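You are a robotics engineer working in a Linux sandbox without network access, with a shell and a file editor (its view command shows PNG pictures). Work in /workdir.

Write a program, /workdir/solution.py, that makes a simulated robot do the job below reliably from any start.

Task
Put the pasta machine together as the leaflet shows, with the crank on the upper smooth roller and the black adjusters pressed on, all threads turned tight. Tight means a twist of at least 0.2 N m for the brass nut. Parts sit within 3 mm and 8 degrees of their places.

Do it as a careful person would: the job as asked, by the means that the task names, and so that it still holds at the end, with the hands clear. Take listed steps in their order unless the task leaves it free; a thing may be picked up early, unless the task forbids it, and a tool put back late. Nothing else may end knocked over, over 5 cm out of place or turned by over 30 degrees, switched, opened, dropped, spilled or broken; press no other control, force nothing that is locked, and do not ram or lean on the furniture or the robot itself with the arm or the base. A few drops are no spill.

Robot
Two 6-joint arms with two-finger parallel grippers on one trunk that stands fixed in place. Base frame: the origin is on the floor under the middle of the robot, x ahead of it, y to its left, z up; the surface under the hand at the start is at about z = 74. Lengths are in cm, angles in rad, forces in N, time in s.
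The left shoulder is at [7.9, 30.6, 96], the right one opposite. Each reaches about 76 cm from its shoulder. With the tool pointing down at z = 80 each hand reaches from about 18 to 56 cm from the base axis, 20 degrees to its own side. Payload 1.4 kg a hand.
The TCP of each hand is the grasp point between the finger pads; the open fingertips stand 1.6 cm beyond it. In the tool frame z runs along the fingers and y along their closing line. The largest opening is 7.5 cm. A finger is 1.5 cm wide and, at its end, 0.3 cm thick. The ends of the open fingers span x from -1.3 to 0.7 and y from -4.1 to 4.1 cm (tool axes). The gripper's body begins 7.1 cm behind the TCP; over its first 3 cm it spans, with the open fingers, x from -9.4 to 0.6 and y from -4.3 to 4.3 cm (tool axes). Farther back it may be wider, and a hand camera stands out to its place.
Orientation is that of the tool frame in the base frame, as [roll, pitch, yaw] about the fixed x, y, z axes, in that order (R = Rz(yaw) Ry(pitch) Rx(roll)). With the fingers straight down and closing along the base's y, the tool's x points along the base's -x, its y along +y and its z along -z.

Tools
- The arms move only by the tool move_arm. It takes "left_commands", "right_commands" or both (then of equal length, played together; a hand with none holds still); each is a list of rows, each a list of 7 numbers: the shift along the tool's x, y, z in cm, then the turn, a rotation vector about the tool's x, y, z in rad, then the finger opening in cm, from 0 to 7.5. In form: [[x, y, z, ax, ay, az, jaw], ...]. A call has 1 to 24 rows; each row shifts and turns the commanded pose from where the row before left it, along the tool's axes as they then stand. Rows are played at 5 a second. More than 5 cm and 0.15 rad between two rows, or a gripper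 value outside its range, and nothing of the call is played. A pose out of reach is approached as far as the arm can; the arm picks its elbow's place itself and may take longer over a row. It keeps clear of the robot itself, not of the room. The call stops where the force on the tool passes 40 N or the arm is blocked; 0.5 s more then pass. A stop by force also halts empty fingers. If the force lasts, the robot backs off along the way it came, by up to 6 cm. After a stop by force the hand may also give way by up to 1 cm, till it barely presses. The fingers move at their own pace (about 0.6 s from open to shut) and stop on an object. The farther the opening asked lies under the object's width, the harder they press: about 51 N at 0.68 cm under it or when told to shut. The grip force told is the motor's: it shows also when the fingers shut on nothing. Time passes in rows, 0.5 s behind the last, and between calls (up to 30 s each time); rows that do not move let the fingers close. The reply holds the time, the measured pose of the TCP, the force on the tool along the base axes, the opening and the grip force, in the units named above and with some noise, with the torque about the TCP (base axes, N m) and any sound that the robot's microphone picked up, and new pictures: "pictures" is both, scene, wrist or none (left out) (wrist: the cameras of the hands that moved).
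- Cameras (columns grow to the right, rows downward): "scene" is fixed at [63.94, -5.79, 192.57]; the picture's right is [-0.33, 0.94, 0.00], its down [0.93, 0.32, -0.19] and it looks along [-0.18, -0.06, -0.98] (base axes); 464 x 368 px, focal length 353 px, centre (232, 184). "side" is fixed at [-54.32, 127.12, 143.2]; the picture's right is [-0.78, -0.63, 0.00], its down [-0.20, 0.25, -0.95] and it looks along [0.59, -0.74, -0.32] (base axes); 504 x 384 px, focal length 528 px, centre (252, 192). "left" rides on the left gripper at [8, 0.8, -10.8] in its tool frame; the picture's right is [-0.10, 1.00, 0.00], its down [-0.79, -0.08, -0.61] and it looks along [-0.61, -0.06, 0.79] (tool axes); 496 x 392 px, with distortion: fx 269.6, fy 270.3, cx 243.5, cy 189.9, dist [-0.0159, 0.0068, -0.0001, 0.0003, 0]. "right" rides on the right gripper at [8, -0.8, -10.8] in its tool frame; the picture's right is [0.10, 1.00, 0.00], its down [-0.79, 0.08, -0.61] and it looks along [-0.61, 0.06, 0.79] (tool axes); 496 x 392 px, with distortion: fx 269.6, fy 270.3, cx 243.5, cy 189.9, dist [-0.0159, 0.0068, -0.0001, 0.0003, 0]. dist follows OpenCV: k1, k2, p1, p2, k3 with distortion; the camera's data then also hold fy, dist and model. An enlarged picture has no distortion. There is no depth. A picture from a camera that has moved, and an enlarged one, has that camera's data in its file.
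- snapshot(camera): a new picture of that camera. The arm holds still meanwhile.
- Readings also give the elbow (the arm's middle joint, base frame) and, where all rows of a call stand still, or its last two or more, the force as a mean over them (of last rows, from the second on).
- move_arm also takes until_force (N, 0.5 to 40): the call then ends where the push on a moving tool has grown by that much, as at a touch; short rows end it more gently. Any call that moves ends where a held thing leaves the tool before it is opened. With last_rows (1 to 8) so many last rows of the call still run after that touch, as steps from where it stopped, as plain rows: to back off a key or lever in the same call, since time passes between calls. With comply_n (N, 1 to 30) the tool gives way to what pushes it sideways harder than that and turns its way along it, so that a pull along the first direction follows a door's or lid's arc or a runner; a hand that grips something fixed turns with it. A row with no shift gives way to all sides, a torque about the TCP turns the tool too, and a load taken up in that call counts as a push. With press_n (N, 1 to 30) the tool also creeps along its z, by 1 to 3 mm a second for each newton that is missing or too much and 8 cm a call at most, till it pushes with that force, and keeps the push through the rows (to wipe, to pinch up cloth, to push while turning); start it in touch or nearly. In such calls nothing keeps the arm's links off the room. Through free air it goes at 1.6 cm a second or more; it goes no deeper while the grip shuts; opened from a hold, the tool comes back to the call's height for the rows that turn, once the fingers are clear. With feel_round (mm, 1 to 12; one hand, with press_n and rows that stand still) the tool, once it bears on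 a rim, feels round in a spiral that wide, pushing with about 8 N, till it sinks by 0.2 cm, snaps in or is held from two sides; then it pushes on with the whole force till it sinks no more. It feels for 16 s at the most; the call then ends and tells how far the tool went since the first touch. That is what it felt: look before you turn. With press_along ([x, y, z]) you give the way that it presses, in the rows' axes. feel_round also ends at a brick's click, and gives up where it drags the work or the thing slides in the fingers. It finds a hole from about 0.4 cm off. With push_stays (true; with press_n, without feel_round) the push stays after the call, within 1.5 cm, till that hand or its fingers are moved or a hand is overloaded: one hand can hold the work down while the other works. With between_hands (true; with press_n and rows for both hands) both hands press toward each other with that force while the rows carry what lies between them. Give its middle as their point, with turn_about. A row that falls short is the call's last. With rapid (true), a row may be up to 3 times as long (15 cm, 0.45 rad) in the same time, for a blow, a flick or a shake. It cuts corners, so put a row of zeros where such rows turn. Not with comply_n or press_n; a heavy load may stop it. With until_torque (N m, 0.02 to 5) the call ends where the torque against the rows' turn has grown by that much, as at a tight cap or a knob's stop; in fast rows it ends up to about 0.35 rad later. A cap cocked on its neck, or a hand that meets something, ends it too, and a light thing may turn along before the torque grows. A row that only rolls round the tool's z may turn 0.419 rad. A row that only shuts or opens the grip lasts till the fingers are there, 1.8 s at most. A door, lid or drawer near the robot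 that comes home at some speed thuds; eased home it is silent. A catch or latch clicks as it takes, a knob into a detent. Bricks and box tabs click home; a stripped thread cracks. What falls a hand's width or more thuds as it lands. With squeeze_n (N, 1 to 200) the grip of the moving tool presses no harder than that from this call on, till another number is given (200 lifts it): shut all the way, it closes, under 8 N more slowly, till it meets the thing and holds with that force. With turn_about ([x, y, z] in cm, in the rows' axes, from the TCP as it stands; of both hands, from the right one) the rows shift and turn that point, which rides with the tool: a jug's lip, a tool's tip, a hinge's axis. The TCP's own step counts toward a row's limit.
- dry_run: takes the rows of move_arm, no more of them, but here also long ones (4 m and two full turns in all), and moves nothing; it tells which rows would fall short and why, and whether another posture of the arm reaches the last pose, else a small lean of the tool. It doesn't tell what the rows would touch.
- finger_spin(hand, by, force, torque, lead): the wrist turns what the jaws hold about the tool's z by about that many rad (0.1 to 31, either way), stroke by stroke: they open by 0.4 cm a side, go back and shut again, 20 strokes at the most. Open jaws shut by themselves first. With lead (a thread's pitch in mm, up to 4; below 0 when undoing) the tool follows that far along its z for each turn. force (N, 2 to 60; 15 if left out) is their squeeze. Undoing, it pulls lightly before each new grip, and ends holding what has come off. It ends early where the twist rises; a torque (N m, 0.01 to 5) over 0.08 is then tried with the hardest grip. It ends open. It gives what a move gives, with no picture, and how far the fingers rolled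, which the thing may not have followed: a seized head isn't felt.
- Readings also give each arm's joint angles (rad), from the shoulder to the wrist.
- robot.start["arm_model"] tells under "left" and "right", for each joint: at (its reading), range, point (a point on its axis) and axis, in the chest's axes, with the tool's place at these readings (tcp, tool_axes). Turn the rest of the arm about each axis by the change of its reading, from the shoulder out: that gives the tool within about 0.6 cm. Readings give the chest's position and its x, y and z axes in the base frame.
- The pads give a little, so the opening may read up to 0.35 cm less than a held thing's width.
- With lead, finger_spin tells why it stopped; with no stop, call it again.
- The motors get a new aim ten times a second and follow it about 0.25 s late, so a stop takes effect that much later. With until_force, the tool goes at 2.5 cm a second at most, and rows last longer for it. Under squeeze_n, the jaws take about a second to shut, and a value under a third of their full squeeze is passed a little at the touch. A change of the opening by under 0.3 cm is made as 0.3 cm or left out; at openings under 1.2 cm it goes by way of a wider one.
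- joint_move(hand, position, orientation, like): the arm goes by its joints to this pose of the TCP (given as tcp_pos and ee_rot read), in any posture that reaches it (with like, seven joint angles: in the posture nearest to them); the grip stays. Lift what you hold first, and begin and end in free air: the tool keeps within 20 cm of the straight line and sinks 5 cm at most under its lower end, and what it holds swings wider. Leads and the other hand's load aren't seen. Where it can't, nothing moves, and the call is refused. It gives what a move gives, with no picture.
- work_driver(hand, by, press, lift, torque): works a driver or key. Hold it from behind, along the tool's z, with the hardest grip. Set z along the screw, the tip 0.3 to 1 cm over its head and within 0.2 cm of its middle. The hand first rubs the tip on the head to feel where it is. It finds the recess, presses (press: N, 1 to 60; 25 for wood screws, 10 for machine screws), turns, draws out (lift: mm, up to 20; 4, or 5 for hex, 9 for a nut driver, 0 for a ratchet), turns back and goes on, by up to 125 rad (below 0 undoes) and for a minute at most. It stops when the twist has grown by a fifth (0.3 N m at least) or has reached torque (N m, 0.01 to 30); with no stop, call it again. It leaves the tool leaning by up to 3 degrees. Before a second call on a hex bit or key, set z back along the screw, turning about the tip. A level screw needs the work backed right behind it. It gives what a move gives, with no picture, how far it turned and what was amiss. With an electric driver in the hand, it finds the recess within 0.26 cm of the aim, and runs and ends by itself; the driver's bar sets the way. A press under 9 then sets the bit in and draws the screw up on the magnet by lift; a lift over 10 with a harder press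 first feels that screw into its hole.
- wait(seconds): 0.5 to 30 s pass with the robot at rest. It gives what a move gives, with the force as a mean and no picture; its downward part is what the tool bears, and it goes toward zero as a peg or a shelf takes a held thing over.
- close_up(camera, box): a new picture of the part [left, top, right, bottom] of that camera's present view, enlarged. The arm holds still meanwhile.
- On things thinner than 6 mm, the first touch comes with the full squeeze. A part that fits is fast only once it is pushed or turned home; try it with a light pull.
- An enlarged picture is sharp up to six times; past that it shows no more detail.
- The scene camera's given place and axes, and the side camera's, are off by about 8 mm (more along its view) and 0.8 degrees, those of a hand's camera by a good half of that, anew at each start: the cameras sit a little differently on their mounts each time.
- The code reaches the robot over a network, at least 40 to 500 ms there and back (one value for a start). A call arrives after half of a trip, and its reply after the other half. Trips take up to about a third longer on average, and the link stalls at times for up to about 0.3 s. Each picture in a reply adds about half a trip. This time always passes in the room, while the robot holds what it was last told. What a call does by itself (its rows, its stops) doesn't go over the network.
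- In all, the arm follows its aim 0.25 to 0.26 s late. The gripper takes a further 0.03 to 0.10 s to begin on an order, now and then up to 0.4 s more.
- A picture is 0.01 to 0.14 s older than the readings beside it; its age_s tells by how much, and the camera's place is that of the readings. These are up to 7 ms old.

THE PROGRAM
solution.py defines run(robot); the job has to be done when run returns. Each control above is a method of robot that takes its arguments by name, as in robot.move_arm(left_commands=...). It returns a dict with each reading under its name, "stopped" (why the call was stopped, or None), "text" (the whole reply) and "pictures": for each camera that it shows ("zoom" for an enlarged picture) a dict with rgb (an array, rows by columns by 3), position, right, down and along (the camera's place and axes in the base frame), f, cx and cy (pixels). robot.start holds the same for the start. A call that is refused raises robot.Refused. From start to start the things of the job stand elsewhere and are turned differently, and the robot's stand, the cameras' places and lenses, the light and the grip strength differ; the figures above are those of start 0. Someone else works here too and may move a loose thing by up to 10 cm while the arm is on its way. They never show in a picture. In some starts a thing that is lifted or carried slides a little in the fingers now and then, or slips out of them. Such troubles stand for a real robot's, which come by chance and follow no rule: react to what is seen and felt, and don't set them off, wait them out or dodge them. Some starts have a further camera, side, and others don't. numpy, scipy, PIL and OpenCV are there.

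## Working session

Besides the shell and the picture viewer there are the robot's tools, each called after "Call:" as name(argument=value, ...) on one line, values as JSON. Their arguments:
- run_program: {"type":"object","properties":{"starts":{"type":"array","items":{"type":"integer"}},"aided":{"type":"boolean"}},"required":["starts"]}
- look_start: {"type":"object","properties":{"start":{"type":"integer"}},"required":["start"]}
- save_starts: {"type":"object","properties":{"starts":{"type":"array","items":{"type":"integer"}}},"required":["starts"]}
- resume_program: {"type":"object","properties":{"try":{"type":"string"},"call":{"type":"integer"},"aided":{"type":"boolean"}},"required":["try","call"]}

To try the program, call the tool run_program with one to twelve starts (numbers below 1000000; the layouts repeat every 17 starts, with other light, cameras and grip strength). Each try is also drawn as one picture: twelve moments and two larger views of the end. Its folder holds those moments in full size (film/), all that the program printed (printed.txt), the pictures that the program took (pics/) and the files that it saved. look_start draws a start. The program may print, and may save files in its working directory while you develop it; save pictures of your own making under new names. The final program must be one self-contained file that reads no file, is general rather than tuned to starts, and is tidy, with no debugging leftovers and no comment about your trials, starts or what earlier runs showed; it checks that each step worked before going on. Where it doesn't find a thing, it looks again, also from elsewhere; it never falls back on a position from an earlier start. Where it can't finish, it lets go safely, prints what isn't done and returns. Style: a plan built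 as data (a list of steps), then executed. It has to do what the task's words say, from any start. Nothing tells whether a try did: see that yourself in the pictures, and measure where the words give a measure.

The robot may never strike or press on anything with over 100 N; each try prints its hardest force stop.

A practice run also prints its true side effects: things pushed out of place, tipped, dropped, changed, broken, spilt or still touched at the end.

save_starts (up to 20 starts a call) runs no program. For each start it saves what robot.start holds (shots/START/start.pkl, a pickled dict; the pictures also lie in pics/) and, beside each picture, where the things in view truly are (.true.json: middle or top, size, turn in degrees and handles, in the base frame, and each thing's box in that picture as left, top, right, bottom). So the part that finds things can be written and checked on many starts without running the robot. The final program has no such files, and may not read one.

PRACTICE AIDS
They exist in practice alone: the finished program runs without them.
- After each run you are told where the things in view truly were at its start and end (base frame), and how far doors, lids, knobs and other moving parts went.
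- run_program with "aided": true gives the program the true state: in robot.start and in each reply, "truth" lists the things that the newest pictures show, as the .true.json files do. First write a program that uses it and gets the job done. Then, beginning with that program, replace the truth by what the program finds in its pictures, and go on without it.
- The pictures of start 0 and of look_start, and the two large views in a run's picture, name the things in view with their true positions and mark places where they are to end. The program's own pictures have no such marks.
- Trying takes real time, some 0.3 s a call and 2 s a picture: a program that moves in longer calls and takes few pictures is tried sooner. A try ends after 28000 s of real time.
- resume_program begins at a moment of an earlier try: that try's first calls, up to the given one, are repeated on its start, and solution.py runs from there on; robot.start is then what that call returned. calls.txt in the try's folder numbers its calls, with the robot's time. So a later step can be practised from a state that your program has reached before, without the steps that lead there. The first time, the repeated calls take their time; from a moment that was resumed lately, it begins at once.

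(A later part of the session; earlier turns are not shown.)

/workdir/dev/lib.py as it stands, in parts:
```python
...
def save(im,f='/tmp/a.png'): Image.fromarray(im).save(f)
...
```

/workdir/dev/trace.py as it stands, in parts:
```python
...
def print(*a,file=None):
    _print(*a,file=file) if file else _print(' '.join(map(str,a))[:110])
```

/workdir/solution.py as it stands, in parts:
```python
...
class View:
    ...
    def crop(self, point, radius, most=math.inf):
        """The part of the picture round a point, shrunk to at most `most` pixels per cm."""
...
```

Call:
run_program(starts=[152,153,154,155,156,157])

```text
start 152: the program ran to its end; ended at 2190 s after 1130 calls; force stops 0; side effects: none; picture: runs/076_start152/film.png
truly, at the start (base frame, cm): machine base middle [55.3, 7.3, 80.6], turned -88.0 degrees; smooth roller middle [44.9, 35.9, 76.6], turned -91.0 degrees; ribbed roller middle [63.2, 45.6, 75.3], turned 95.0 degrees; smooth roller middle [57.9, 35.8, 76.6], turned -91.0 degrees; ribbed roller middle [38.4, 36.0, 76.6], turned -91.0 degrees; slide block middle [40.6, 21.2, 75.0], turned -160.0 degrees; slide block middle [52.5, 24.0, 75.0], turned 91.0 degrees; side frame middle [68.0, -17.5, 79.9], turned -89.0 degrees; top bar middle [57.3, -34.5, 75.1], turned 39.0 degrees; slide block middle [36.2, 17.1, 75.0], turned 91.0 degrees; slide block middle [39.9, -2.8, 75.0], turned 99.0 degrees; side frame middle [68.1, -24.5, 79.9], turned -89.0 degrees; top bar middle [34.8, -22.3, 75.1], turned -7.0 degrees; gear guard middle [71.0, 7.9, 79.4], turned -12.0 degrees; crank handle middle [39.2, 6.8, 75.0], turned -89.0 degrees; brass nut middle [60.6, -11.1, 74.9], turned 31.0 degrees
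truly, at the end (base frame, cm): machine base middle [42.3, 0.7, 80.6], turned -94.0 degrees; smooth roller middle [45.7, -1.8, 79.5], turned -94.0 degrees; ribbed roller middle [38.7, -1.6, 82.1], turned -93.0 degrees; smooth roller middle [45.7, -1.8, 82.1], turned -93.0 degrees; ribbed roller middle [38.8, -1.5, 79.5], turned -94.0 degrees; slide block middle [45.2, -9.6, 83.6], turned -94.0 degrees; slide block middle [39.3, 7.3, 83.6], turned 86.0 degrees; side frame middle [42.8, 7.1, 80.3], turned -94.0 degrees; top bar middle [42.8, 7.2, 85.8], turned -94.0 degrees; slide block middle [38.3, -9.2, 83.6], turned 86.0 degrees; slide block middle [46.3, 7.0, 83.6], turned 87.0 degrees; side frame middle [41.7, -9.4, 80.3], turned -94.0 degrees; top bar middle [41.7, -9.4, 85.8], turned -94.0 degrees; gear guard middle [42.9, 10.1, 80.6], turned -94.0 degrees; crank handle middle [44.7, -14.3, 79.2], turned -94.0 degrees; brass nut middle [42.7, 7.1, 86.9], turned 53.0 degrees
the upper ribbed roller has left the fingers
fit the upper ribbed roller: the ribbed roller slipped out of the fingers
the top bar at the guard end has left the fingers
fit the top bar at the guard end: the top bar slipped out of the fingers
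fit the adjuster at the crank end: the adjuster slipped out of the fingers
the pasta machine is put together

start 153: the program ran to its end; ended at 2034 s after 896 calls; force stops 0; side effects: none; picture: runs/076_start153/film.png
truly, at the start (base frame, cm): machine base middle [49.6, -5.1, 80.6], turned -90.0 degrees; smooth roller middle [48.0, 25.2, 76.6], turned -105.0 degrees; ribbed roller middle [54.3, 23.5, 76.6], turned -105.0 degrees; smooth roller middle [67.7, 20.7, 75.5], turned 164.0 degrees; ribbed roller middle [41.8, 26.8, 76.6], turned -105.0 degrees; slide block middle [38.8, 10.0, 75.0], turned 142.0 degrees; slide block middle [30.7, -9.9, 75.0], turned -149.0 degrees; side frame middle [56.8, -37.5, 79.9], turned -85.0 degrees; top bar middle [40.2, -54.4, 75.1], turned -85.0 degrees; slide block middle [35.0, 0.9, 75.0], turned 29.0 degrees; slide block middle [66.0, -14.1, 75.0], turned 90.0 degrees; side frame middle [57.4, -44.5, 79.9], turned -85.0 degrees; top bar middle [61.0, -27.0, 75.1], turned -83.0 degrees; gear guard middle [62.2, -0.8, 79.4], turned 9.0 degrees; crank handle middle [35.6, -19.5, 75.0], turned -92.0 degrees; brass nut middle [36.1, -27.3, 74.9], turned 113.0 degrees
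truly, at the end (base frame, cm): machine base middle [42.4, -1.2, 80.6], turned -90.0 degrees; smooth roller middle [45.9, -3.4, 79.5], turned -90.0 degrees; ribbed roller middle [39.0, -3.5, 79.5], turned -90.0 degrees; smooth roller middle [45.9, -3.3, 82.1], turned -90.0 degrees; ribbed roller middle [38.9, -3.6, 82.1], turned -90.0 degrees; slide block middle [39.0, -11.2, 83.6], turned -90.0 degrees; slide block middle [46.0, -11.2, 83.6], turned 90.0 degrees; side frame middle [42.4, 5.4, 80.3], turned -89.0 degrees; top bar middle [42.5, -11.3, 85.8], turned -90.0 degrees; slide block middle [38.9, 5.3, 83.6], turned -89.0 degrees; slide block middle [45.9, 5.4, 83.6], turned 91.0 degrees; side frame middle [42.5, -11.3, 80.3], turned -90.0 degrees; top bar middle [42.4, 5.4, 85.8], turned -89.0 degrees; gear guard middle [42.4, 8.3, 80.6], turned -89.0 degrees; crank handle middle [46.0, -15.9, 79.2], turned -90.0 degrees; brass nut middle [42.5, -11.3, 86.9], turned 168.0 degrees
the pasta machine is put together

start 154: the program ran to its end; ended at 1807 s after 1004 calls; force stops 0; side effects: none; picture: runs/076_start154/film.png
truly, at the start (base frame, cm): machine base middle [59.0, 14.0, 80.6], turned -81.0 degrees; smooth roller middle [39.7, 46.3, 76.6], turned -103.0 degrees; ribbed roller middle [46.1, 44.9, 76.6], turned -103.0 degrees; smooth roller middle [59.0, 50.1, 75.5], turned 36.0 degrees; ribbed roller middle [33.4, 47.7, 76.6], turned -103.0 degrees; slide block middle [44.7, 12.1, 75.0], turned -59.0 degrees; slide block middle [40.6, 20.9, 75.0], turned -87.0 degrees; side frame middle [54.7, -14.0, 79.9], turned -90.0 degrees; top bar middle [34.2, -12.9, 76.3], turned -110.0 degrees; slide block middle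 [30.7, 14.4, 75.0], turned 76.0 degrees; slide block middle [45.5, -6.3, 75.0], turned 95.0 degrees; side frame middle [54.7, -21.0, 79.9], turned -90.0 degrees; top bar middle [65.7, -6.5, 75.1], turned -80.0 degrees; gear guard middle [65.7, 33.8, 79.4], turned -101.0 degrees; crank handle middle [41.7, 3.8, 75.0], turned -78.0 degrees; brass nut middle [61.6, -28.5, 74.9], turned -106.0 degrees
truly, at the end (base frame, cm): machine base middle [42.0, 5.5, 80.6], turned -100.0 degrees; smooth roller middle [45.0, 2.7, 79.5], turned -100.0 degrees; ribbed roller middle [38.1, 3.7, 79.5], turned -100.0 degrees; smooth roller middle [45.1, 2.7, 82.1], turned -100.0 degrees; ribbed roller middle [38.1, 3.8, 82.1], turned -100.0 degrees; slide block middle [43.7, -5.0, 83.6], turned -100.0 degrees; slide block middle [36.8, -3.8, 83.6], turned -100.0 degrees; side frame middle [43.2, 11.9, 80.3], turned -100.0 degrees; top bar middle [40.2, -4.5, 85.8], turned -100.0 degrees; slide block middle [39.7, 12.4, 83.6], turned 80.0 degrees; slide block middle [46.6, 11.3, 83.6], turned 80.0 degrees; side frame middle [40.2, -4.5, 80.3], turned -100.0 degrees; top bar middle [43.2, 11.9, 85.8], turned -101.0 degrees; gear guard middle [43.7, 14.8, 80.6], turned -100.0 degrees; crank handle middle [42.9, -9.7, 79.2], turned -101.0 degrees; brass nut middle [40.2, -4.5, 86.9], turned -7.0 degrees
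the pasta machine is put together

start 155: the program ran to its end; ended at 2311 s after 1128 calls; force stops 0; side effects: none; picture: runs/076_start155/film.png
truly, at the start (base frame, cm): machine base middle [45.5, 2.8, 80.6], turned -90.0 degrees; smooth roller middle [35.2, 31.5, 76.6], turned -90.0 degrees; ribbed roller middle [41.7, 31.5, 76.6], turned -90.0 degrees; smooth roller middle [48.2, 31.5, 76.6], turned -90.0 degrees; ribbed roller middle [28.7, 31.5, 76.6], turned -90.0 degrees; slide block middle [33.7, 13.7, 75.0], turned -24.0 degrees; slide block middle [27.6, 16.7, 75.0], turned 135.0 degrees; side frame middle [58.3, -24.1, 79.9], turned -115.0 degrees; top bar middle [29.6, -15.5, 75.1], turned -116.0 degrees; slide block middle [32.9, 7.6, 75.0], turned 166.0 degrees; slide block middle [41.1, -12.7, 75.0], turned -22.0 degrees; side frame middle [55.3, -30.5, 79.9], turned -115.0 degrees; top bar middle [38.1, -38.4, 75.1], turned -19.0 degrees; gear guard middle [58.0, 26.8, 79.4], turned -10.0 degrees; crank handle middle [29.5, -2.8, 75.0], turned -91.0 degrees; brass nut middle [58.1, 4.0, 74.9], turned 162.0 degrees
truly, at the end (base frame, cm): machine base middle [43.9, 2.8, 80.6], turned -94.0 degrees; smooth roller middle [47.2, 0.4, 79.5], turned -94.0 degrees; ribbed roller middle [40.2, 0.9, 79.5], turned -94.0 degrees; smooth roller middle [47.2, 0.4, 82.1], turned -94.0 degrees; ribbed roller middle [40.3, 0.9, 82.1], turned -94.0 degrees; slide block middle [39.7, -6.9, 83.6], turned -94.0 degrees; slide block middle [40.9, 9.6, 83.6], turned 86.0 degrees; side frame middle [43.2, -7.2, 80.3], turned -94.0 degrees; top bar middle [44.4, 9.3, 85.8], turned -94.0 degrees; slide block middle [46.6,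 -7.4, 83.6], turned 86.0 degrees; slide block middle [47.9, 9.1, 83.6], turned -94.0 degrees; side frame middle [44.4, 9.3, 80.3], turned -94.0 degrees; top bar middle [43.2, -7.2, 85.8], turned -94.0 degrees; gear guard middle [44.6, 12.3, 80.6], turned -94.0 degrees; crank handle middle [46.3, -12.1, 79.2], turned -95.0 degrees; brass nut middle [43.1, -7.2, 86.9], turned -141.0 degrees
fit the top bar at the crank end: the top bar at the crank end does not go in
fit the brass nut at the crank end: the brass nut slipped out of the fingers
fit the brass nut at the crank end: the brass nut slipped out of the fingers
the crank has left the fingers
fit the crank: the crank slipped out of the fingers
the pasta machine is put together

start 156: the program ran to its end; ended at 1997 s after 989 calls; force stops 0; side effects: none; picture: runs/076_start156/film.png
truly, at the start (base frame, cm): machine base middle [57.3, 5.9, 80.6], turned -92.0 degrees; smooth roller middle [44.0, 38.6, 76.6], turned -85.0 degrees; ribbed roller middle [50.5, 39.1, 76.6], turned -85.0 degrees; smooth roller middle [63.4, 46.7, 75.5], turned 43.0 degrees; ribbed roller middle [37.5, 38.0, 76.6], turned -85.0 degrees; slide block middle [40.6, 24.5, 75.0], turned -6.0 degrees; slide block middle [45.8, 10.5, 75.0], turned -22.0 degrees; side frame middle [60.2, -20.1, 79.9], turned -93.0 degrees; top bar middle [43.3, -20.8, 76.3], turned -88.0 degrees; slide block middle [44.4, -9.0, 75.0], turned 2.0 degrees; slide block middle [44.4, 19.4, 75.0], turned -94.0 degrees; side frame middle [59.9, -27.0, 79.9], turned -93.0 degrees; top bar middle [41.9, -26.8, 76.3], turned -103.0 degrees; gear guard middle [66.6, 26.5, 79.4], turned 119.0 degrees; crank handle middle [40.8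, 1.5, 75.0], turned -90.0 degrees; brass nut middle [56.2, -12.5, 74.9], turned -134.0 degrees
truly, at the end (base frame, cm): machine base middle [44.3, 1.8, 80.6], turned -94.0 degrees; smooth roller middle [47.7, -0.6, 79.5], turned -94.0 degrees; ribbed roller middle [40.7, -0.2, 79.5], turned -94.0 degrees; smooth roller middle [47.7, -0.6, 82.1], turned -94.0 degrees; ribbed roller middle [40.8, -0.3, 82.1], turned -94.0 degrees; slide block middle [47.1, -8.4, 83.6], turned 86.0 degrees; slide block middle [41.4, 8.6, 83.6], turned 86.0 degrees; side frame middle [43.7, -8.2, 80.3], turned -94.0 degrees; top bar middle [44.8, 8.4, 85.8], turned -94.0 degrees; slide block middle [48.3, 8.1, 83.6], turned -94.0 degrees; slide block middle [40.2, -8.0, 83.6], turned -94.0 degrees; side frame middle [44.8, 8.3, 80.3], turned -94.0 degrees; top bar middle [43.6, -8.2, 85.8], turned -94.0 degrees; gear guard middle [45.1, 11.3, 80.6], turned -94.0 degrees; crank handle middle [46.9, -13.1, 79.2], turned -94.0 degrees; brass nut middle [44.8, 8.3, 86.9], turned -132.0 degrees
the side frame at the guard end has left the fingers
fit the side frame at the guard end: the side frame slipped out of the fingers
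the pasta machine is put together

start 157: the program ran to its end; ended at 1925 s after 970 calls; force stops 0; side effects: none; picture: runs/076_start157/film.png
truly, at the start (base frame, cm): machine base middle [45.9, 8.5, 80.6], turned -90.0 degrees; smooth roller middle [38.0, 37.9, 76.6], turned -94.0 degrees; ribbed roller middle [63.4, 20.7, 75.3], turned -91.0 degrees; smooth roller middle [54.6, 40.0, 75.5], turned -113.0 degrees; ribbed roller middle [31.6, 38.3, 76.6], turned -94.0 degrees; slide block middle [45.7, 25.0, 75.0], turned -81.0 degrees; slide block middle [34.6, 16.6, 75.0], turned 17.0 degrees; side frame middle [61.1, -19.9, 79.9], turned -94.0 degrees; top bar middle [38.3, -37.2, 75.1], turned 103.0 degrees; slide block middle [25.4, 17.3, 75.0], turned 92.0 degrees; slide block middle [56.9, 19.3, 75.0], turned 120.0 degrees; side frame middle [60.6, -26.9, 79.9], turned -94.0 degrees; top bar middle [24.4, -30.5, 75.1], turned 2.0 degrees; gear guard middle [60.5, -3.7, 79.4], turned -130.0 degrees; crank handle middle [31.4, 6.2, 75.0], turned -107.0 degrees; brass nut middle [46.0, -14.6, 74.9], turned -11.0 degrees
truly, at the end (base frame, cm): machine base middle [39.7, 5.6, 80.6], turned -92.0 degrees; smooth roller middle [43.2, 3.0, 79.5], turned -92.0 degrees; ribbed roller middle [36.1, 3.4, 82.1], turned -92.0 degrees; smooth roller middle [43.2, 3.2, 82.1], turned -92.0 degrees; ribbed roller middle [36.2, 3.3, 79.5], turned -92.0 degrees; slide block middle [43.5, 12.0, 83.6], turned -92.0 degrees; slide block middle [42.9, -4.6, 83.6], turned -92.0 degrees; side frame middle [39.4, -4.6, 80.3], turned -92.0 degrees; top bar middle [39.3, -4.5, 85.8], turned -92.0 degrees; slide block middle [35.8, -4.4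, 83.6], turned 88.0 degrees; slide block middle [36.5, 12.2, 83.6], turned 88.0 degrees; side frame middle [40.0, 12.1, 80.3], turned -92.0 degrees; top bar middle [40.0, 12.1, 85.8], turned -93.0 degrees; gear guard middle [40.1, 15.0, 80.6], turned -92.0 degrees; crank handle middle [42.5, -9.3, 79.2], turned -92.0 degrees; brass nut middle [39.3, -4.5, 86.9], turned 170.0 degrees
fit the front slide block at the guard end: the front slide block at the guard end has shifted too far in the fingers
fit the front slide block at the crank end: the slide block is not where it was
the pasta machine is put together
```

```bash
cd /workdir; cmp solution.py keep/final_076.py && echo same; ls runs | tail -7; ls runs/076_start152 runs/076_start152/film; python3 - <<'E'
from PIL import Image
ims=[Image.open(f'/workdir/runs/076_start{s}/film.png') for s in range(152,158)]
print(ims[0].size)
W,H=ims[0].size
out=Image.new('RGB',(W*2//1, (H-600)*3))
for k,im in enumerate(ims):
    out.paste(im.crop((0,600,W,H)),((k%2)*W,(k//2)*(H-600)))
out=out.resize((out.width*3//4,out.height*3//4))
out.save('/tmp/ends.png'); print(out.size)
E
```

```text
same
075_start148
076_start152
076_start153
076_start154
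076_start155
076_start156
076_start157
runs/076_start152:
calls.txt
film
film.png
pics
printed.txt
solution.py

runs/076_start152/film:
00_0s.png
01_54s.png
02_112s.png
03_222s.png
04_348s.png
05_539s.png
06_728s.png
07_901s.png
08_1110s.png
09_1523s.png
10_1883s.png
11_2190s.png
(1280, 1000)
(1920, 900)
```

View /tmp/ends.png

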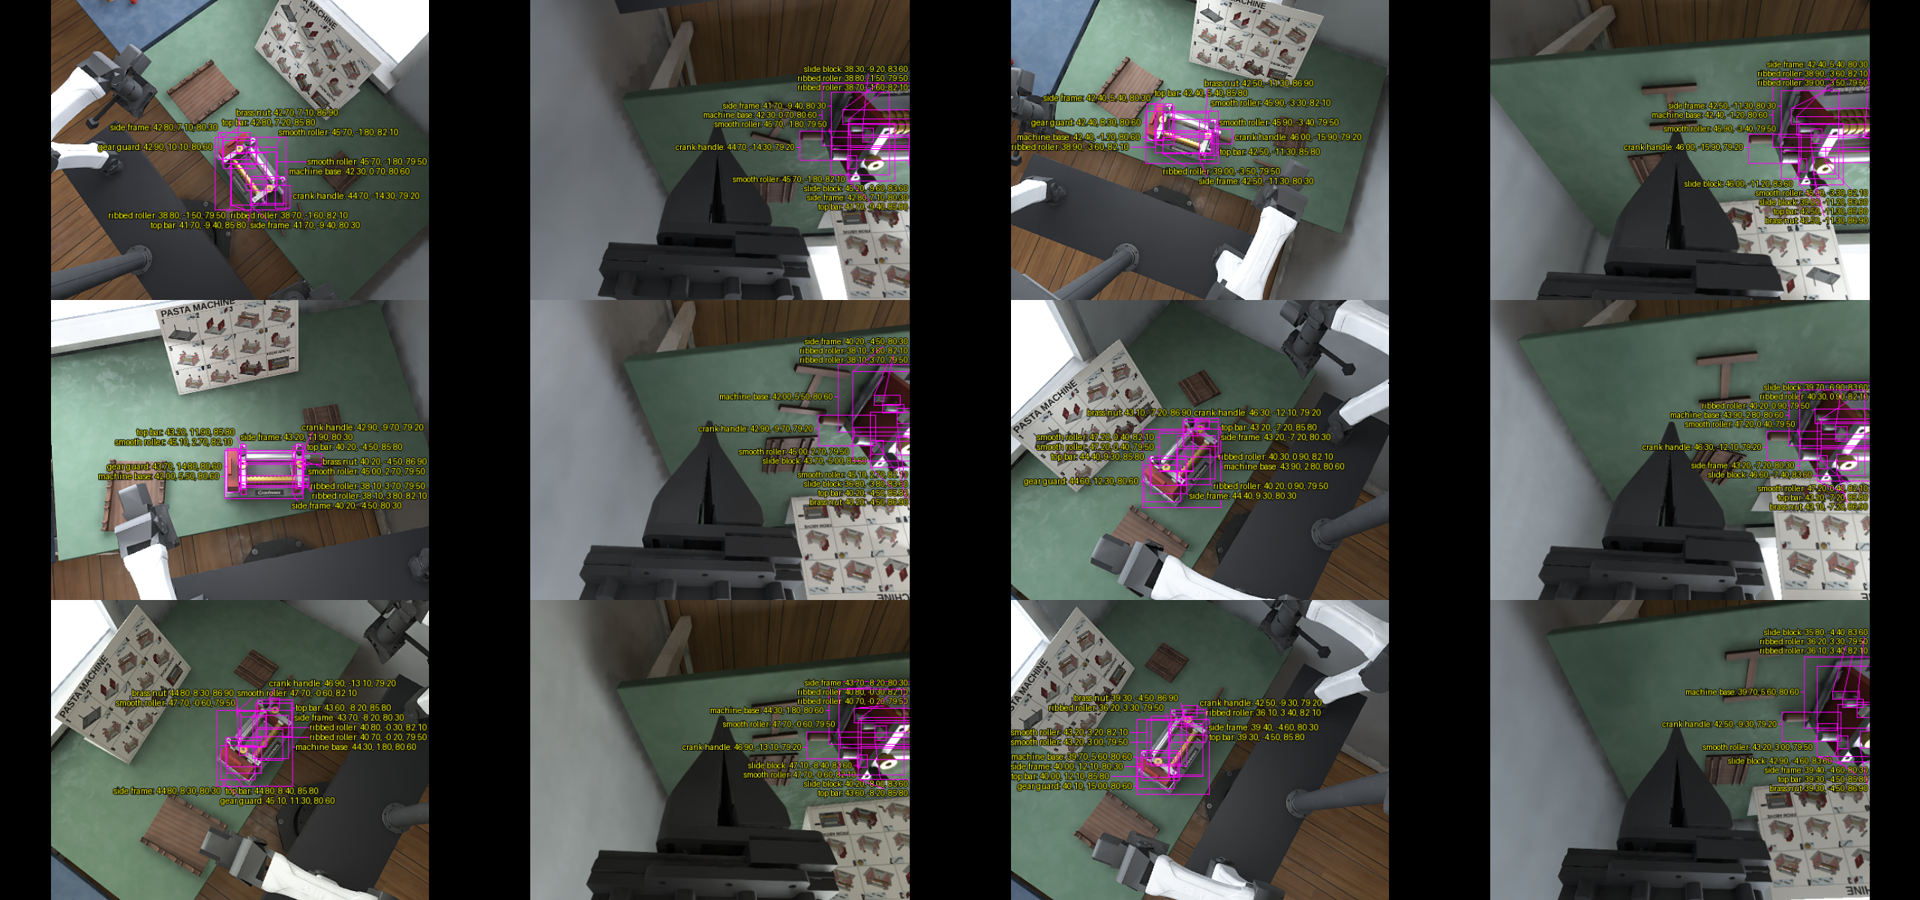

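```bash
cd /workdir; ls runs/076_start152/pics | tail -12; tail -5 runs/076_start152/calls.txt | cut -c1-200; python3 - <<'E'
from PIL import Image
import glob
boxes={152:(260,205),153:(230,165),154:(262,212),155:(212,200),156:(252,178),157:(202,178)}
out=Image.new('RGB',(3*600,2*600))
for k,(s,(x,y)) in enumerate(boxes.items()):
    im=Image.open(sorted(glob.glob(f'/workdir/runs/076_start{s}/film/*.png'))[-1]).convert('RGB')
    print(im.size)
    out.paste(im.crop((x-75,y-75,x+75,y+75)).resize((600,600),Image.LANCZOS),((k%3)*600,(k//3)*600))
out.save('/tmp/ends2.png')
E
```

```text
970_zoom.json
970_zoom.png
972_zoom.json
972_zoom.png
979_zoom.json
979_zoom.png
984_zoom.json
984_zoom.png
990_zoom.json
990_zoom.png
992_zoom.json
992_zoom.png
1126 2182.1 s move_arm
1127 2183.2 s move_arm
1128 2185.3 s move_arm
1129 2185.6 s close_up
1130 2190.0 s move_arm
(640, 400)
(640, 400)
(640, 400)
(640, 400)
(640, 400)
(640, 400)
```

View /tmp/ends2.png

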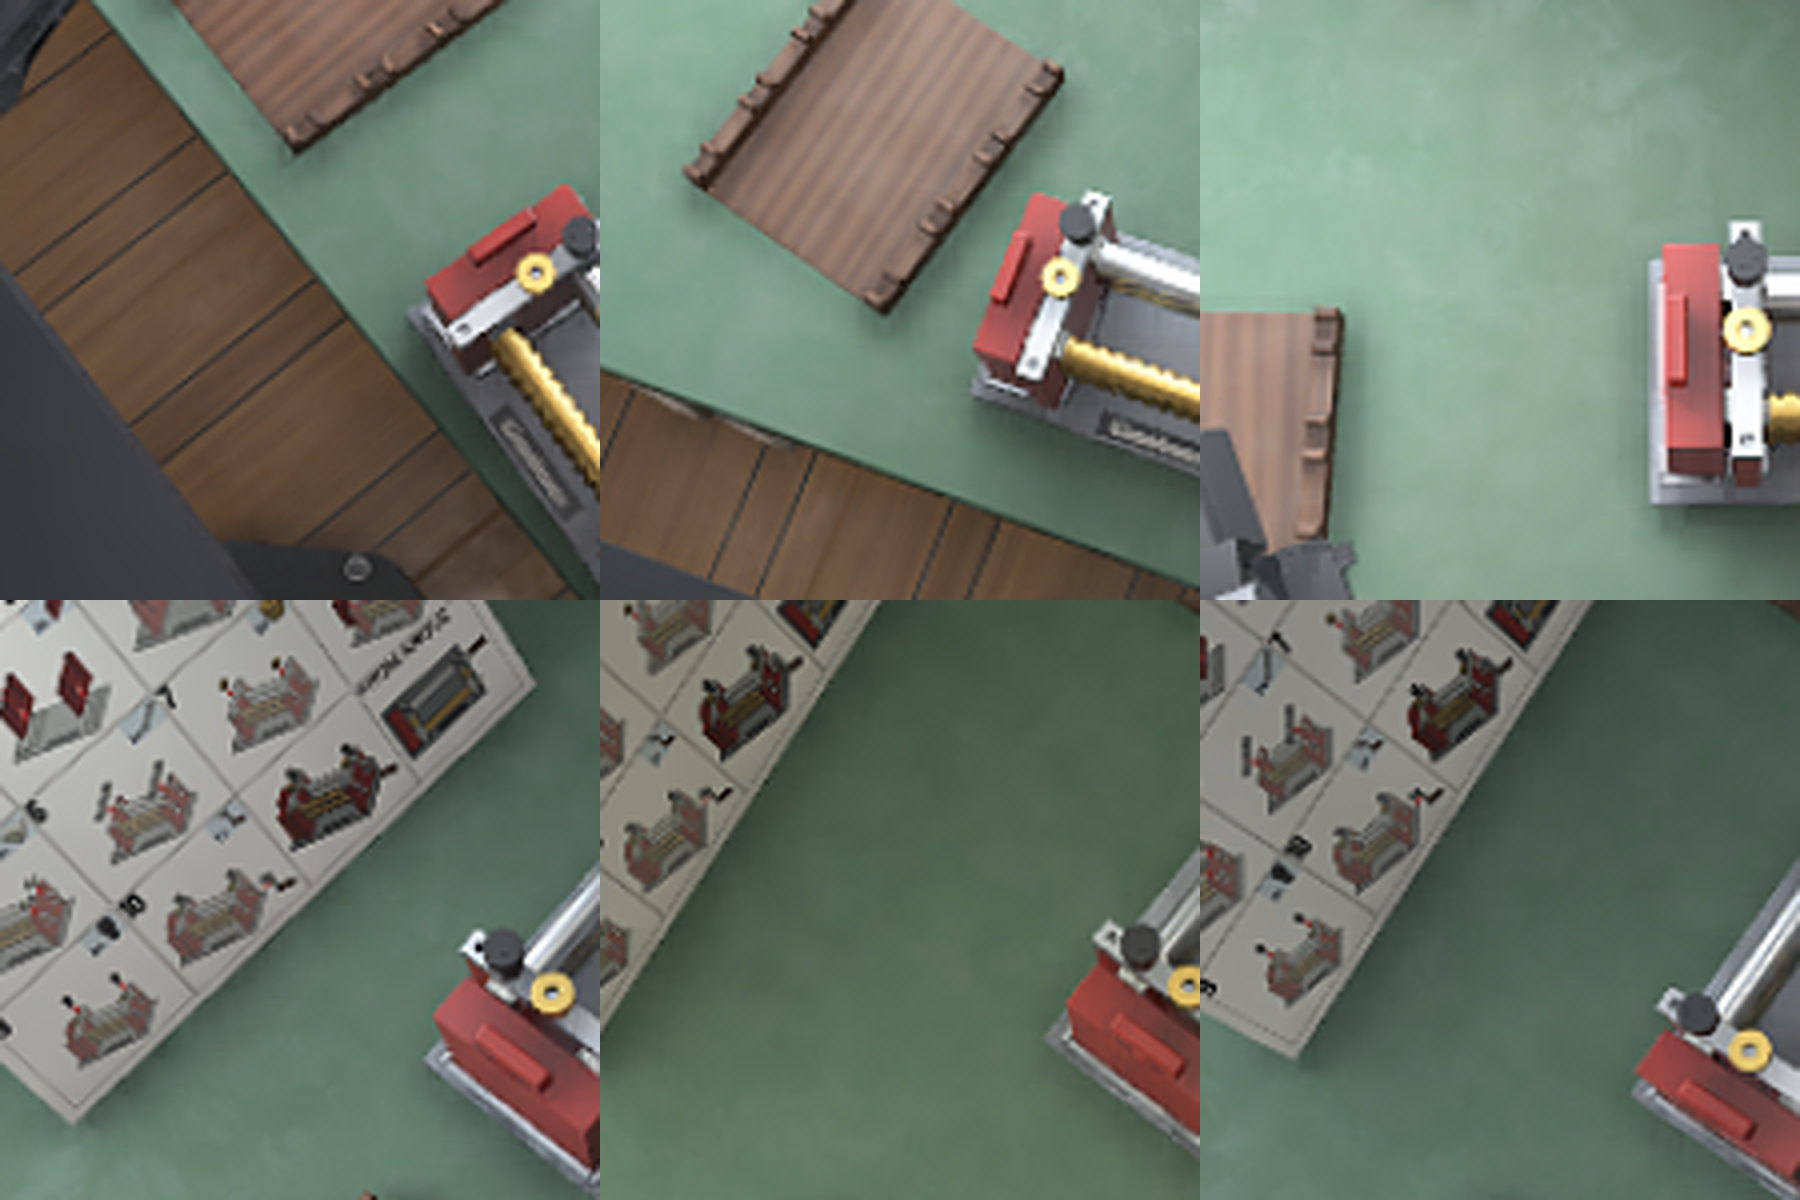

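```bash
cd /workdir; cat > dev/ends.py <<'E'
import sys, glob, numpy as np
from PIL import Image
runs=sorted(glob.glob(f'/workdir/runs/{sys.argv[1]}_start*'))
out=Image.new('RGB',(3*540,2*540))
for k,r in enumerate(runs):
    im=Image.open(sorted(glob.glob(r+'/film/*.png'))[-1]).convert('RGB'); a=np.array(im).astype(int)
    y,x=np.nonzero((a[...,0]>150)&(a[...,1]>130)&(a[...,2]<0.6*a[...,1]))
    x,y=int(np.median(x)),int(np.median(y))
    out.paste(im.crop((x-85,y-85,x+85,y+85)).resize((540,540),Image.LANCZOS),((k%3)*540,(k//3)*540))
out.save(sys.argv[2])
E
python3 dev/ends.py 076 /tmp/ends2.png
```

```text
(no output)
```

View /tmp/ends2.png

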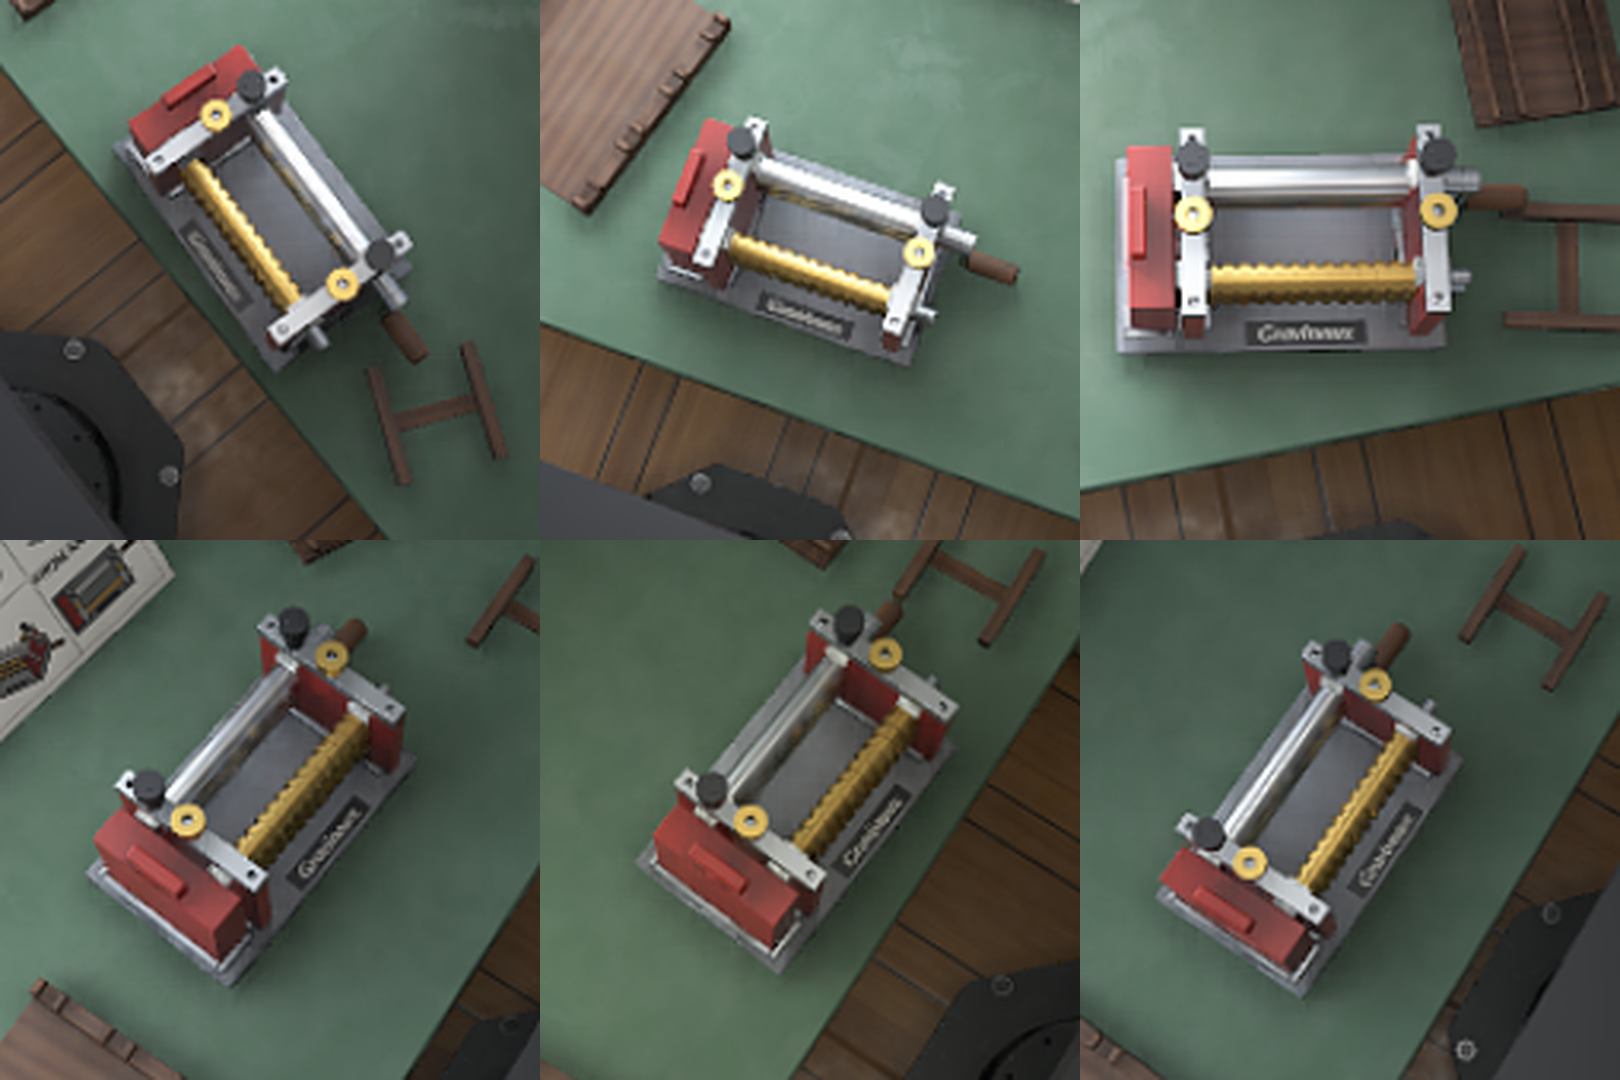

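Call:
run_program(starts=[158,159,160,161,162,163])

```text
start 158: the program ran to its end; ended at 2034 s after 979 calls; force stops 0; side effects: none; picture: runs/077_start158/film.png
truly, at the start (base frame, cm): machine base middle [51.3, -1.9, 80.6], turned -90.0 degrees; smooth roller middle [39.1, 23.7, 76.6], turned -94.0 degrees; ribbed roller middle [45.6, 23.3, 76.6], turned -94.0 degrees; smooth roller middle [56.6, 30.7, 75.3], turned 98.0 degrees; ribbed roller middle [32.6, 24.1, 76.6], turned -94.0 degrees; slide block middle [33.7, -17.5, 75.0], turned -127.0 degrees; slide block middle [53.1, -18.8, 75.0], turned 60.0 degrees; side frame middle [57.5, -27.8, 79.9], turned -80.0 degrees; top bar middle [40.4, -24.4, 76.3], turned 61.0 degrees; slide block middle [59.8, 14.3, 75.0], turned -68.0 degrees; slide block middle [65.5, 7.9, 75.0], turned -143.0 degrees; side frame middle [58.7, -34.7, 79.9], turned -80.0 degrees; top bar middle [37.9, -30.8, 76.3], turned -124.0 degrees; gear guard middle [63.5, -3.4, 79.4], turned 166.0 degrees; crank handle middle [37.2, -9.9, 75.0], turned -83.0 degrees; brass nut middle [39.5, 5.9, 74.9], turned -13.0 degrees
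truly, at the end (base frame, cm): machine base middle [39.1, -1.6, 80.6], turned -90.0 degrees; smooth roller middle [42.7, -3.9, 79.5], turned -89.0 degrees; ribbed roller middle [35.7, -4.1, 79.5], turned -90.0 degrees; smooth roller middle [42.7, -3.8, 82.1], turned -89.0 degrees; ribbed roller middle [35.6, -4.1, 82.1], turned -89.0 degrees; slide block middle [35.8, -11.8, 83.6], turned -89.0 degrees; slide block middle [42.6, 5.0, 83.6], turned 91.0 degrees; side frame middle [39.1, 4.9, 80.3], turned -89.0 degrees; top bar middle [39.2, -11.7, 85.8], turned -89.0 degrees; slide block middle [35.6, 4.9, 83.6], turned -89.0 degrees; slide block middle [42.8, -11.6, 83.6], turned -89.0 degrees; side frame middle [39.3, -11.7, 80.3], turned -89.0 degrees; top bar middle [39.1, 4.9, 85.8], turned -89.0 degrees; gear guard middle [39.0, 7.9, 80.6], turned -89.0 degrees; crank handle middle [42.9, -16.3, 79.2], turned -89.0 degrees; brass nut middle [39.1, 4.9, 86.9], turned -5.0 degrees
the pasta machine is put together

start 159: the program ran to its end; ended at 2680 s after 1267 calls; force stops 0; side effects: none; picture: runs/077_start159/film.png
truly, at the start (base frame, cm): machine base middle [51.9, 10.6, 80.6], turned -89.0 degrees; smooth roller middle [37.7, 39.0, 76.6], turned -92.0 degrees; ribbed roller middle [44.2, 38.8, 76.6], turned -92.0 degrees; smooth roller middle [50.7, 38.6, 76.6], turned -92.0 degrees; ribbed roller middle [31.2, 39.2, 76.6], turned -92.0 degrees; slide block middle [34.8, 16.2, 75.0], turned 72.0 degrees; slide block middle [39.8, 12.7, 75.0], turned 12.0 degrees; side frame middle [60.0, -15.5, 79.9], turned -71.0 degrees; top bar middle [59.8, -11.2, 75.1], turned -67.0 degrees; slide block middle [62.8,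 35.2, 75.0], turned -25.0 degrees; slide block middle [33.9, 8.6, 75.0], turned 105.0 degrees; side frame middle [62.3, -22.1, 79.9], turned -71.0 degrees; top bar middle [52.5, -36.4, 75.1], turned -175.0 degrees; gear guard middle [65.9, 6.8, 79.4], turned 29.0 degrees; crank handle middle [37.2, -6.6, 75.0], turned -87.0 degrees; brass nut middle [47.5, -24.4, 74.9], turned 162.0 degrees
truly, at the end (base frame, cm): machine base middle [45.0, 7.1, 80.6], turned -101.0 degrees; smooth roller middle [48.0, 4.2, 79.5], turned -101.0 degrees; ribbed roller middle [41.2, 5.5, 82.1], turned -101.0 degrees; smooth roller middle [48.1, 4.3, 82.1], turned -101.0 degrees; ribbed roller middle [41.1, 5.4, 79.5], turned -101.0 degrees; slide block middle [42.9, 14.2, 83.6], turned 79.0 degrees; slide block middle [46.6, -3.4, 83.6], turned 79.0 degrees; side frame middle [43.1, -2.8, 80.3], turned -101.0 degrees; top bar middle [43.1, -2.8, 85.8], turned -101.0 degrees; slide block middle [49.7, 12.9, 83.6], turned -101.0 degrees; slide block middle [39.7, -2.1, 83.6], turned 79.0 degrees; side frame middle [46.3, 13.5, 80.3], turned -101.0 degrees; top bar middle [46.3, 13.5, 85.8], turned -101.0 degrees; gear guard middle [46.8, 16.4, 80.6], turned -101.0 degrees; crank handle middle [45.6, -8.0, 79.2], turned -101.0 degrees; brass nut middle [43.1, -2.8, 86.9], turned 1.0 degrees
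fit the gear guard: the gear guard does not go in
fit the gear guard: the gear guard does not go in
the pasta machine is put together

start 160: the program ran to its end; ended at 2244 s after 1050 calls; force stops 0; side effects: none; picture: runs/077_start160/film.png
truly, at the start (base frame, cm): machine base middle [51.4, -0.6, 80.6], turned -91.0 degrees; smooth roller middle [39.2, 27.6, 76.6], turned -85.0 degrees; ribbed roller middle [62.8, 29.9, 75.3], turned 67.0 degrees; smooth roller middle [52.1, 28.7, 76.6], turned -85.0 degrees; ribbed roller middle [32.7, 27.1, 76.6], turned -85.0 degrees; slide block middle [37.8, 13.6, 75.0], turned 168.0 degrees; slide block middle [62.1, -13.2, 75.0], turned 137.0 degrees; side frame middle [54.7, -26.5, 79.9], turned -85.0 degrees; top bar middle [36.3, -29.3, 76.3], turned -102.0 degrees; slide block middle [63.1, -19.2, 75.0], turned -84.0 degrees; slide block middle [65.8, 7.1, 75.0], turned 147.0 degrees; side frame middle [55.3, -33.5, 79.9], turned -85.0 degrees; top bar middle [28.9, -38.3, 75.1], turned 24.0 degrees; gear guard middle [68.4, -0.7, 79.4], turned 59.0 degrees; crank handle middle [36.4, 1.4, 75.0], turned -84.0 degrees; brass nut middle [36.5, -12.7, 74.9], turned 16.0 degrees
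truly, at the end (base frame, cm): machine base middle [42.3, -1.8, 80.6], turned -88.0 degrees; smooth roller middle [45.9, -3.9, 82.1], turned -88.0 degrees; ribbed roller middle [39.0, -4.3, 82.1], turned -88.0 degrees; smooth roller middle [45.9, -3.9, 79.5], turned -88.0 degrees; ribbed roller middle [38.9, -4.3, 79.5], turned -88.0 degrees; slide block middle [38.6, 4.5, 83.6], turned -88.0 degrees; slide block middle [45.5, 4.9, 83.6], turned 92.0 degrees; side frame middle [42.7, -11.9, 80.3], turned -88.0 degrees; top bar middle [42.0, 4.7, 85.8], turned -88.0 degrees; slide block middle [46.2, -11.7, 83.6], turned -88.0 degrees; slide block middle [39.2, -12.1, 83.6], turned 92.0 degrees; side frame middle [42.0, 4.7, 80.3], turned -88.0 degrees; top bar middle [42.7, -11.9, 85.8], turned -88.0 degrees; gear guard middle [41.8, 7.7, 80.6], turned -88.0 degrees; crank handle middle [46.3, -16.4, 79.2], turned -87.0 degrees; brass nut middle [42.0, 4.7, 86.9], turned 31.0 degrees
fit the crank: the fingers missed the crank
the pasta machine is put together

start 161: the program ran to its end; ended at 1822 s after 1160 calls; force stops 0; side effects: none; picture: runs/077_start161/film.png
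truly, at the start (base frame, cm): machine base middle [45.5, 7.8, 80.6], turned -90.0 degrees; smooth roller middle [34.8, 37.3, 76.6], turned -90.0 degrees; ribbed roller middle [41.3, 37.3, 76.6], turned -90.0 degrees; smooth roller middle [54.6, 39.8, 75.3], turned 100.0 degrees; ribbed roller middle [28.3, 37.3, 76.6], turned -90.0 degrees; slide block middle [29.7, -1.3, 75.0], turned 21.0 degrees; slide block middle [24.1, 24.8, 75.0], turned 1.0 degrees; side frame middle [57.2, -17.9, 79.9], turned -77.0 degrees; top bar middle [31.1, -12.8, 76.3], turned -89.0 degrees; slide block middle [54.1, 23.0, 75.0], turned 11.0 degrees; slide block middle [45.3, -10.7, 75.0], turned 152.0 degrees; side frame middle [58.8, -24.7, 79.9], turned -77.0 degrees; top bar middle [31.1, -18.8, 76.3], turned -89.0 degrees; gear guard middle [60.7, 6.8, 79.4], turned 23.0 degrees; crank handle middle [28.1, 14.2, 75.0], turned -86.0 degrees; brass nut middle [37.9, -28.2, 74.9], turned 164.0 degrees
truly, at the end (base frame, cm): machine base middle [41.7, 6.0, 80.6], turned -96.0 degrees; smooth roller middle [45.0, 3.2, 79.5], turned -96.0 degrees; ribbed roller middle [38.1, 3.9, 79.5], turned -96.0 degrees; smooth roller middle [45.0, 3.3, 82.1], turned -96.0 degrees; ribbed roller middle [38.0, 3.9, 82.1], turned -96.0 degrees; slide block middle [29.7, -1.3, 75.0], turned 21.0 degrees; slide block middle [24.1, 24.8, 75.0], turned 1.0 degrees; side frame middle [40.7, -4.1, 80.3], turned -96.0 degrees; top bar middle [31.1, -12.8, 76.3], turned -89.0 degrees; slide block middle [54.1, 23.0, 75.0], turned 11.0 degrees; slide block middle [45.3, -10.7, 75.0], turned 152.0 degrees; side frame middle [42.4, 12.5, 80.3], turned -96.0 degrees; top bar middle [31.1, -18.8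, 76.3], turned -89.0 degrees; gear guard middle [60.7, 6.8, 79.4], turned 23.0 degrees; crank handle middle [28.1, 14.2, 75.0], turned -86.0 degrees; brass nut middle [37.9, -28.2, 74.9], turned 164.0 degrees
the lower smooth roller has left the fingers
fit the lower smooth roller: the smooth roller slipped out of the fingers
fit the lower smooth roller: index 0 is out of bounds for axis 0 with size 0
fit the lower smooth roller: index 0 is out of bounds for axis 0 with size 0
fit the upper ribbed roller: the ribbed roller slipped out of the fingers
fit the upper ribbed roller: no hand can get at the ribbed roller
fit the upper ribbed roller: no hand can get at the ribbed roller
fit the upper ribbed roller: the ribbed roller is not where it was
fit the upper ribbed roller: no ribbed roller is in sight
fit the upper ribbed roller: no ribbed roller is in sight
fit the upper ribbed roller: no ribbed roller is in sight
fit the upper ribbed roller: no ribbed roller is in sight
not done: fit the upper ribbed roller; fit the rear slide block at the guard end; fit the rear slide block at the crank end; fit the front slide block at the guard end; fit the front slide block at the crank end; fit the top bar at the guard end; fit the top bar at the crank end; fit the brass nut at the guard end; tighten the brass nut at the guard end; fit the brass nut at the crank end; tighten the brass nut at the crank end; fit the gear guard; fit the adjuster at the guard end; press home the adjuster at the guard end; fit the adjuster at the crank end; press home the adjuster at the crank end; fit the crank; settle the crank; draw the hands back

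start 162: the program ran to its end; ended at 1919 s after 950 calls; force stops 0; side effects: none; picture: runs/077_start162/film.png
truly, at the start (base frame, cm): machine base middle [51.3, 11.0, 80.6], turned -91.0 degrees; smooth roller middle [39.2, 40.0, 76.6], turned -91.0 degrees; ribbed roller middle [45.7, 39.8, 76.6], turned -91.0 degrees; smooth roller middle [52.2, 39.7, 76.6], turned -91.0 degrees; ribbed roller middle [32.7, 40.1, 76.6], turned -91.0 degrees; slide block middle [72.0, 31.9, 75.0], turned -72.0 degrees; slide block middle [38.4, 17.1, 75.0], turned 123.0 degrees; side frame middle [64.9, -19.5, 79.9], turned -119.0 degrees; top bar middle [39.8, -24.9, 76.3], turned 100.0 degrees; slide block middle [33.7, 16.2, 75.0], turned 27.0 degrees; slide block middle [46.1, -9.4, 75.0], turned -63.0 degrees; side frame middle [61.5, -25.6, 79.9], turned -119.0 degrees; top bar middle [61.1, -10.1, 75.1], turned 92.0 degrees; gear guard middle [64.0, 2.9, 79.4], turned -165.0 degrees; crank handle middle [36.6, 2.4, 75.0], turned -110.0 degrees; brass nut middle [55.4, -39.5, 74.9], turned 56.0 degrees
truly, at the end (base frame, cm): machine base middle [42.1, 0.6, 80.6], turned -93.0 degrees; smooth roller middle [45.5, -1.8, 82.1], turned -93.0 degrees; ribbed roller middle [38.6, -1.5, 82.1], turned -93.0 degrees; smooth roller middle [45.5, -2.0, 79.5], turned -93.0 degrees; ribbed roller middle [38.4, -1.7, 79.5], turned -93.0 degrees; slide block middle [39.0, 7.2, 83.6], turned -93.0 degrees; slide block middle [38.1, -9.3, 83.6], turned 87.0 degrees; side frame middle [42.4, 7.1, 80.3], turned -93.0 degrees; top bar middle [42.4, 7.1, 85.8], turned -93.0 degrees; slide block middle [45.9, 7.0, 83.6], turned 87.0 degrees; slide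 block middle [45.1, -9.6, 83.6], turned -93.0 degrees; side frame middle [41.6, -9.5, 80.3], turned -93.0 degrees; top bar middle [41.6, -9.6, 85.8], turned -93.0 degrees; gear guard middle [42.5, 10.0, 80.6], turned -93.0 degrees; crank handle middle [44.8, -14.3, 79.2], turned -93.0 degrees; brass nut middle [42.4, 7.1, 86.9], turned -105.0 degrees
fit the adjuster at the guard end: the adjuster is not where it was
the pasta machine is put together

start 163: the program ran to its end; ended at 2151 s after 1131 calls; force stops 0; side effects: none; picture: runs/077_start163/film.png
truly, at the start (base frame, cm): machine base middle [49.6, 11.0, 80.6], turned -88.0 degrees; smooth roller middle [61.0, 26.9, 75.3], turned -88.0 degrees; ribbed roller middle [46.0, 38.1, 76.6], turned -107.0 degrees; smooth roller middle [52.2, 36.3, 76.6], turned -107.0 degrees; ribbed roller middle [33.5, 41.8, 76.6], turned -107.0 degrees; slide block middle [34.6, 14.0, 75.0], turned -141.0 degrees; slide block middle [36.7, 21.4, 75.0], turned 138.0 degrees; side frame middle [55.6, -21.8, 79.9], turned -101.0 degrees; top bar middle [67.0, -7.2, 75.1], turned -33.0 degrees; slide block middle [61.5, 3.0, 75.0], turned -168.0 degrees; slide block middle [36.5, 7.9, 75.0], turned -103.0 degrees; side frame middle [54.2, -28.7, 79.9], turned -101.0 degrees; top bar middle [37.8, -22.2, 76.3], turned -93.0 degrees; gear guard middle [66.2, 35.0, 79.4], turned -4.0 degrees; crank handle middle [35.0, -1.2, 75.0], turned -96.0 degrees; brass nut middle [43.2, -32.5, 74.9], turned -143.0 degrees
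truly, at the end (base frame, cm): machine base middle [42.8, 4.1, 80.6], turned -99.0 degrees; smooth roller middle [45.9, 1.3, 82.1], turned -99.0 degrees; ribbed roller middle [39.0, 2.2, 82.1], turned -99.0 degrees; smooth roller middle [45.9, 1.1, 79.5], turned -99.0 degrees; ribbed roller middle [39.0, 2.2, 79.5], turned -99.0 degrees; slide block middle [37.7, -5.3, 83.6], turned -99.0 degrees; slide block middle [44.7, -6.5, 83.6], turned 81.0 degrees; side frame middle [43.8, 10.5, 80.3], turned -99.0 degrees; top bar middle [41.2, -5.9, 85.8], turned -99.0 degrees; slide block middle [40.4, 11.0, 83.6], turned -99.0 degrees; slide block middle [47.3, 10.0, 83.6], turned -99.0 degrees; side frame middle [41.2, -5.9, 80.3], turned -99.0 degrees; top bar middle [43.8, 10.4, 85.8], turned -99.0 degrees; gear guard middle [44.3, 13.4, 80.6], turned -99.0 degrees; crank handle middle [43.9, -11.1, 79.2], turned -99.0 degrees; brass nut middle [43.8, 10.5, 86.9], turned -150.0 degrees
fit the top bar at the guard end: the top bar slipped out of the fingers
the top bar at the crank end has left the fingers
fit the top bar at the crank end: the top bar slipped out of the fingers
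the pasta machine is put together
```

```bash
cd /workdir; python3 dev/ends.py 077 /tmp/ends3.png; cat runs/077_start161/printed.txt | cut -c1-150 | head -30; ls runs/077_start161/film; grep -n "\[0\]" src/*.py | wc -l
```

```text
the lower smooth roller has left the fingers
fit the lower smooth roller: the smooth roller slipped out of the fingers
fit the lower smooth roller: index 0 is out of bounds for axis 0 with size 0
fit the lower smooth roller: index 0 is out of bounds for axis 0 with size 0
fit the upper ribbed roller: the ribbed roller slipped out of the fingers
fit the upper ribbed roller: no hand can get at the ribbed roller
fit the upper ribbed roller: no hand can get at the ribbed roller
fit the upper ribbed roller: the ribbed roller is not where it was
fit the upper ribbed roller: no ribbed roller is in sight
fit the upper ribbed roller: no ribbed roller is in sight
fit the upper ribbed roller: no ribbed roller is in sight
fit the upper ribbed roller: no ribbed roller is in sight
not done: fit the upper ribbed roller; fit the rear slide block at the guard end; fit the rear slide block at the crank end; fit the front slide block
00_0s.png
01_116s.png
02_399s.png
03_686s.png
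04_965s.png
05_1100s.png
06_1286s.png
07_1356s.png
08_1525s.png
09_1644s.png
10_1724s.png
11_1822s.png
112
```

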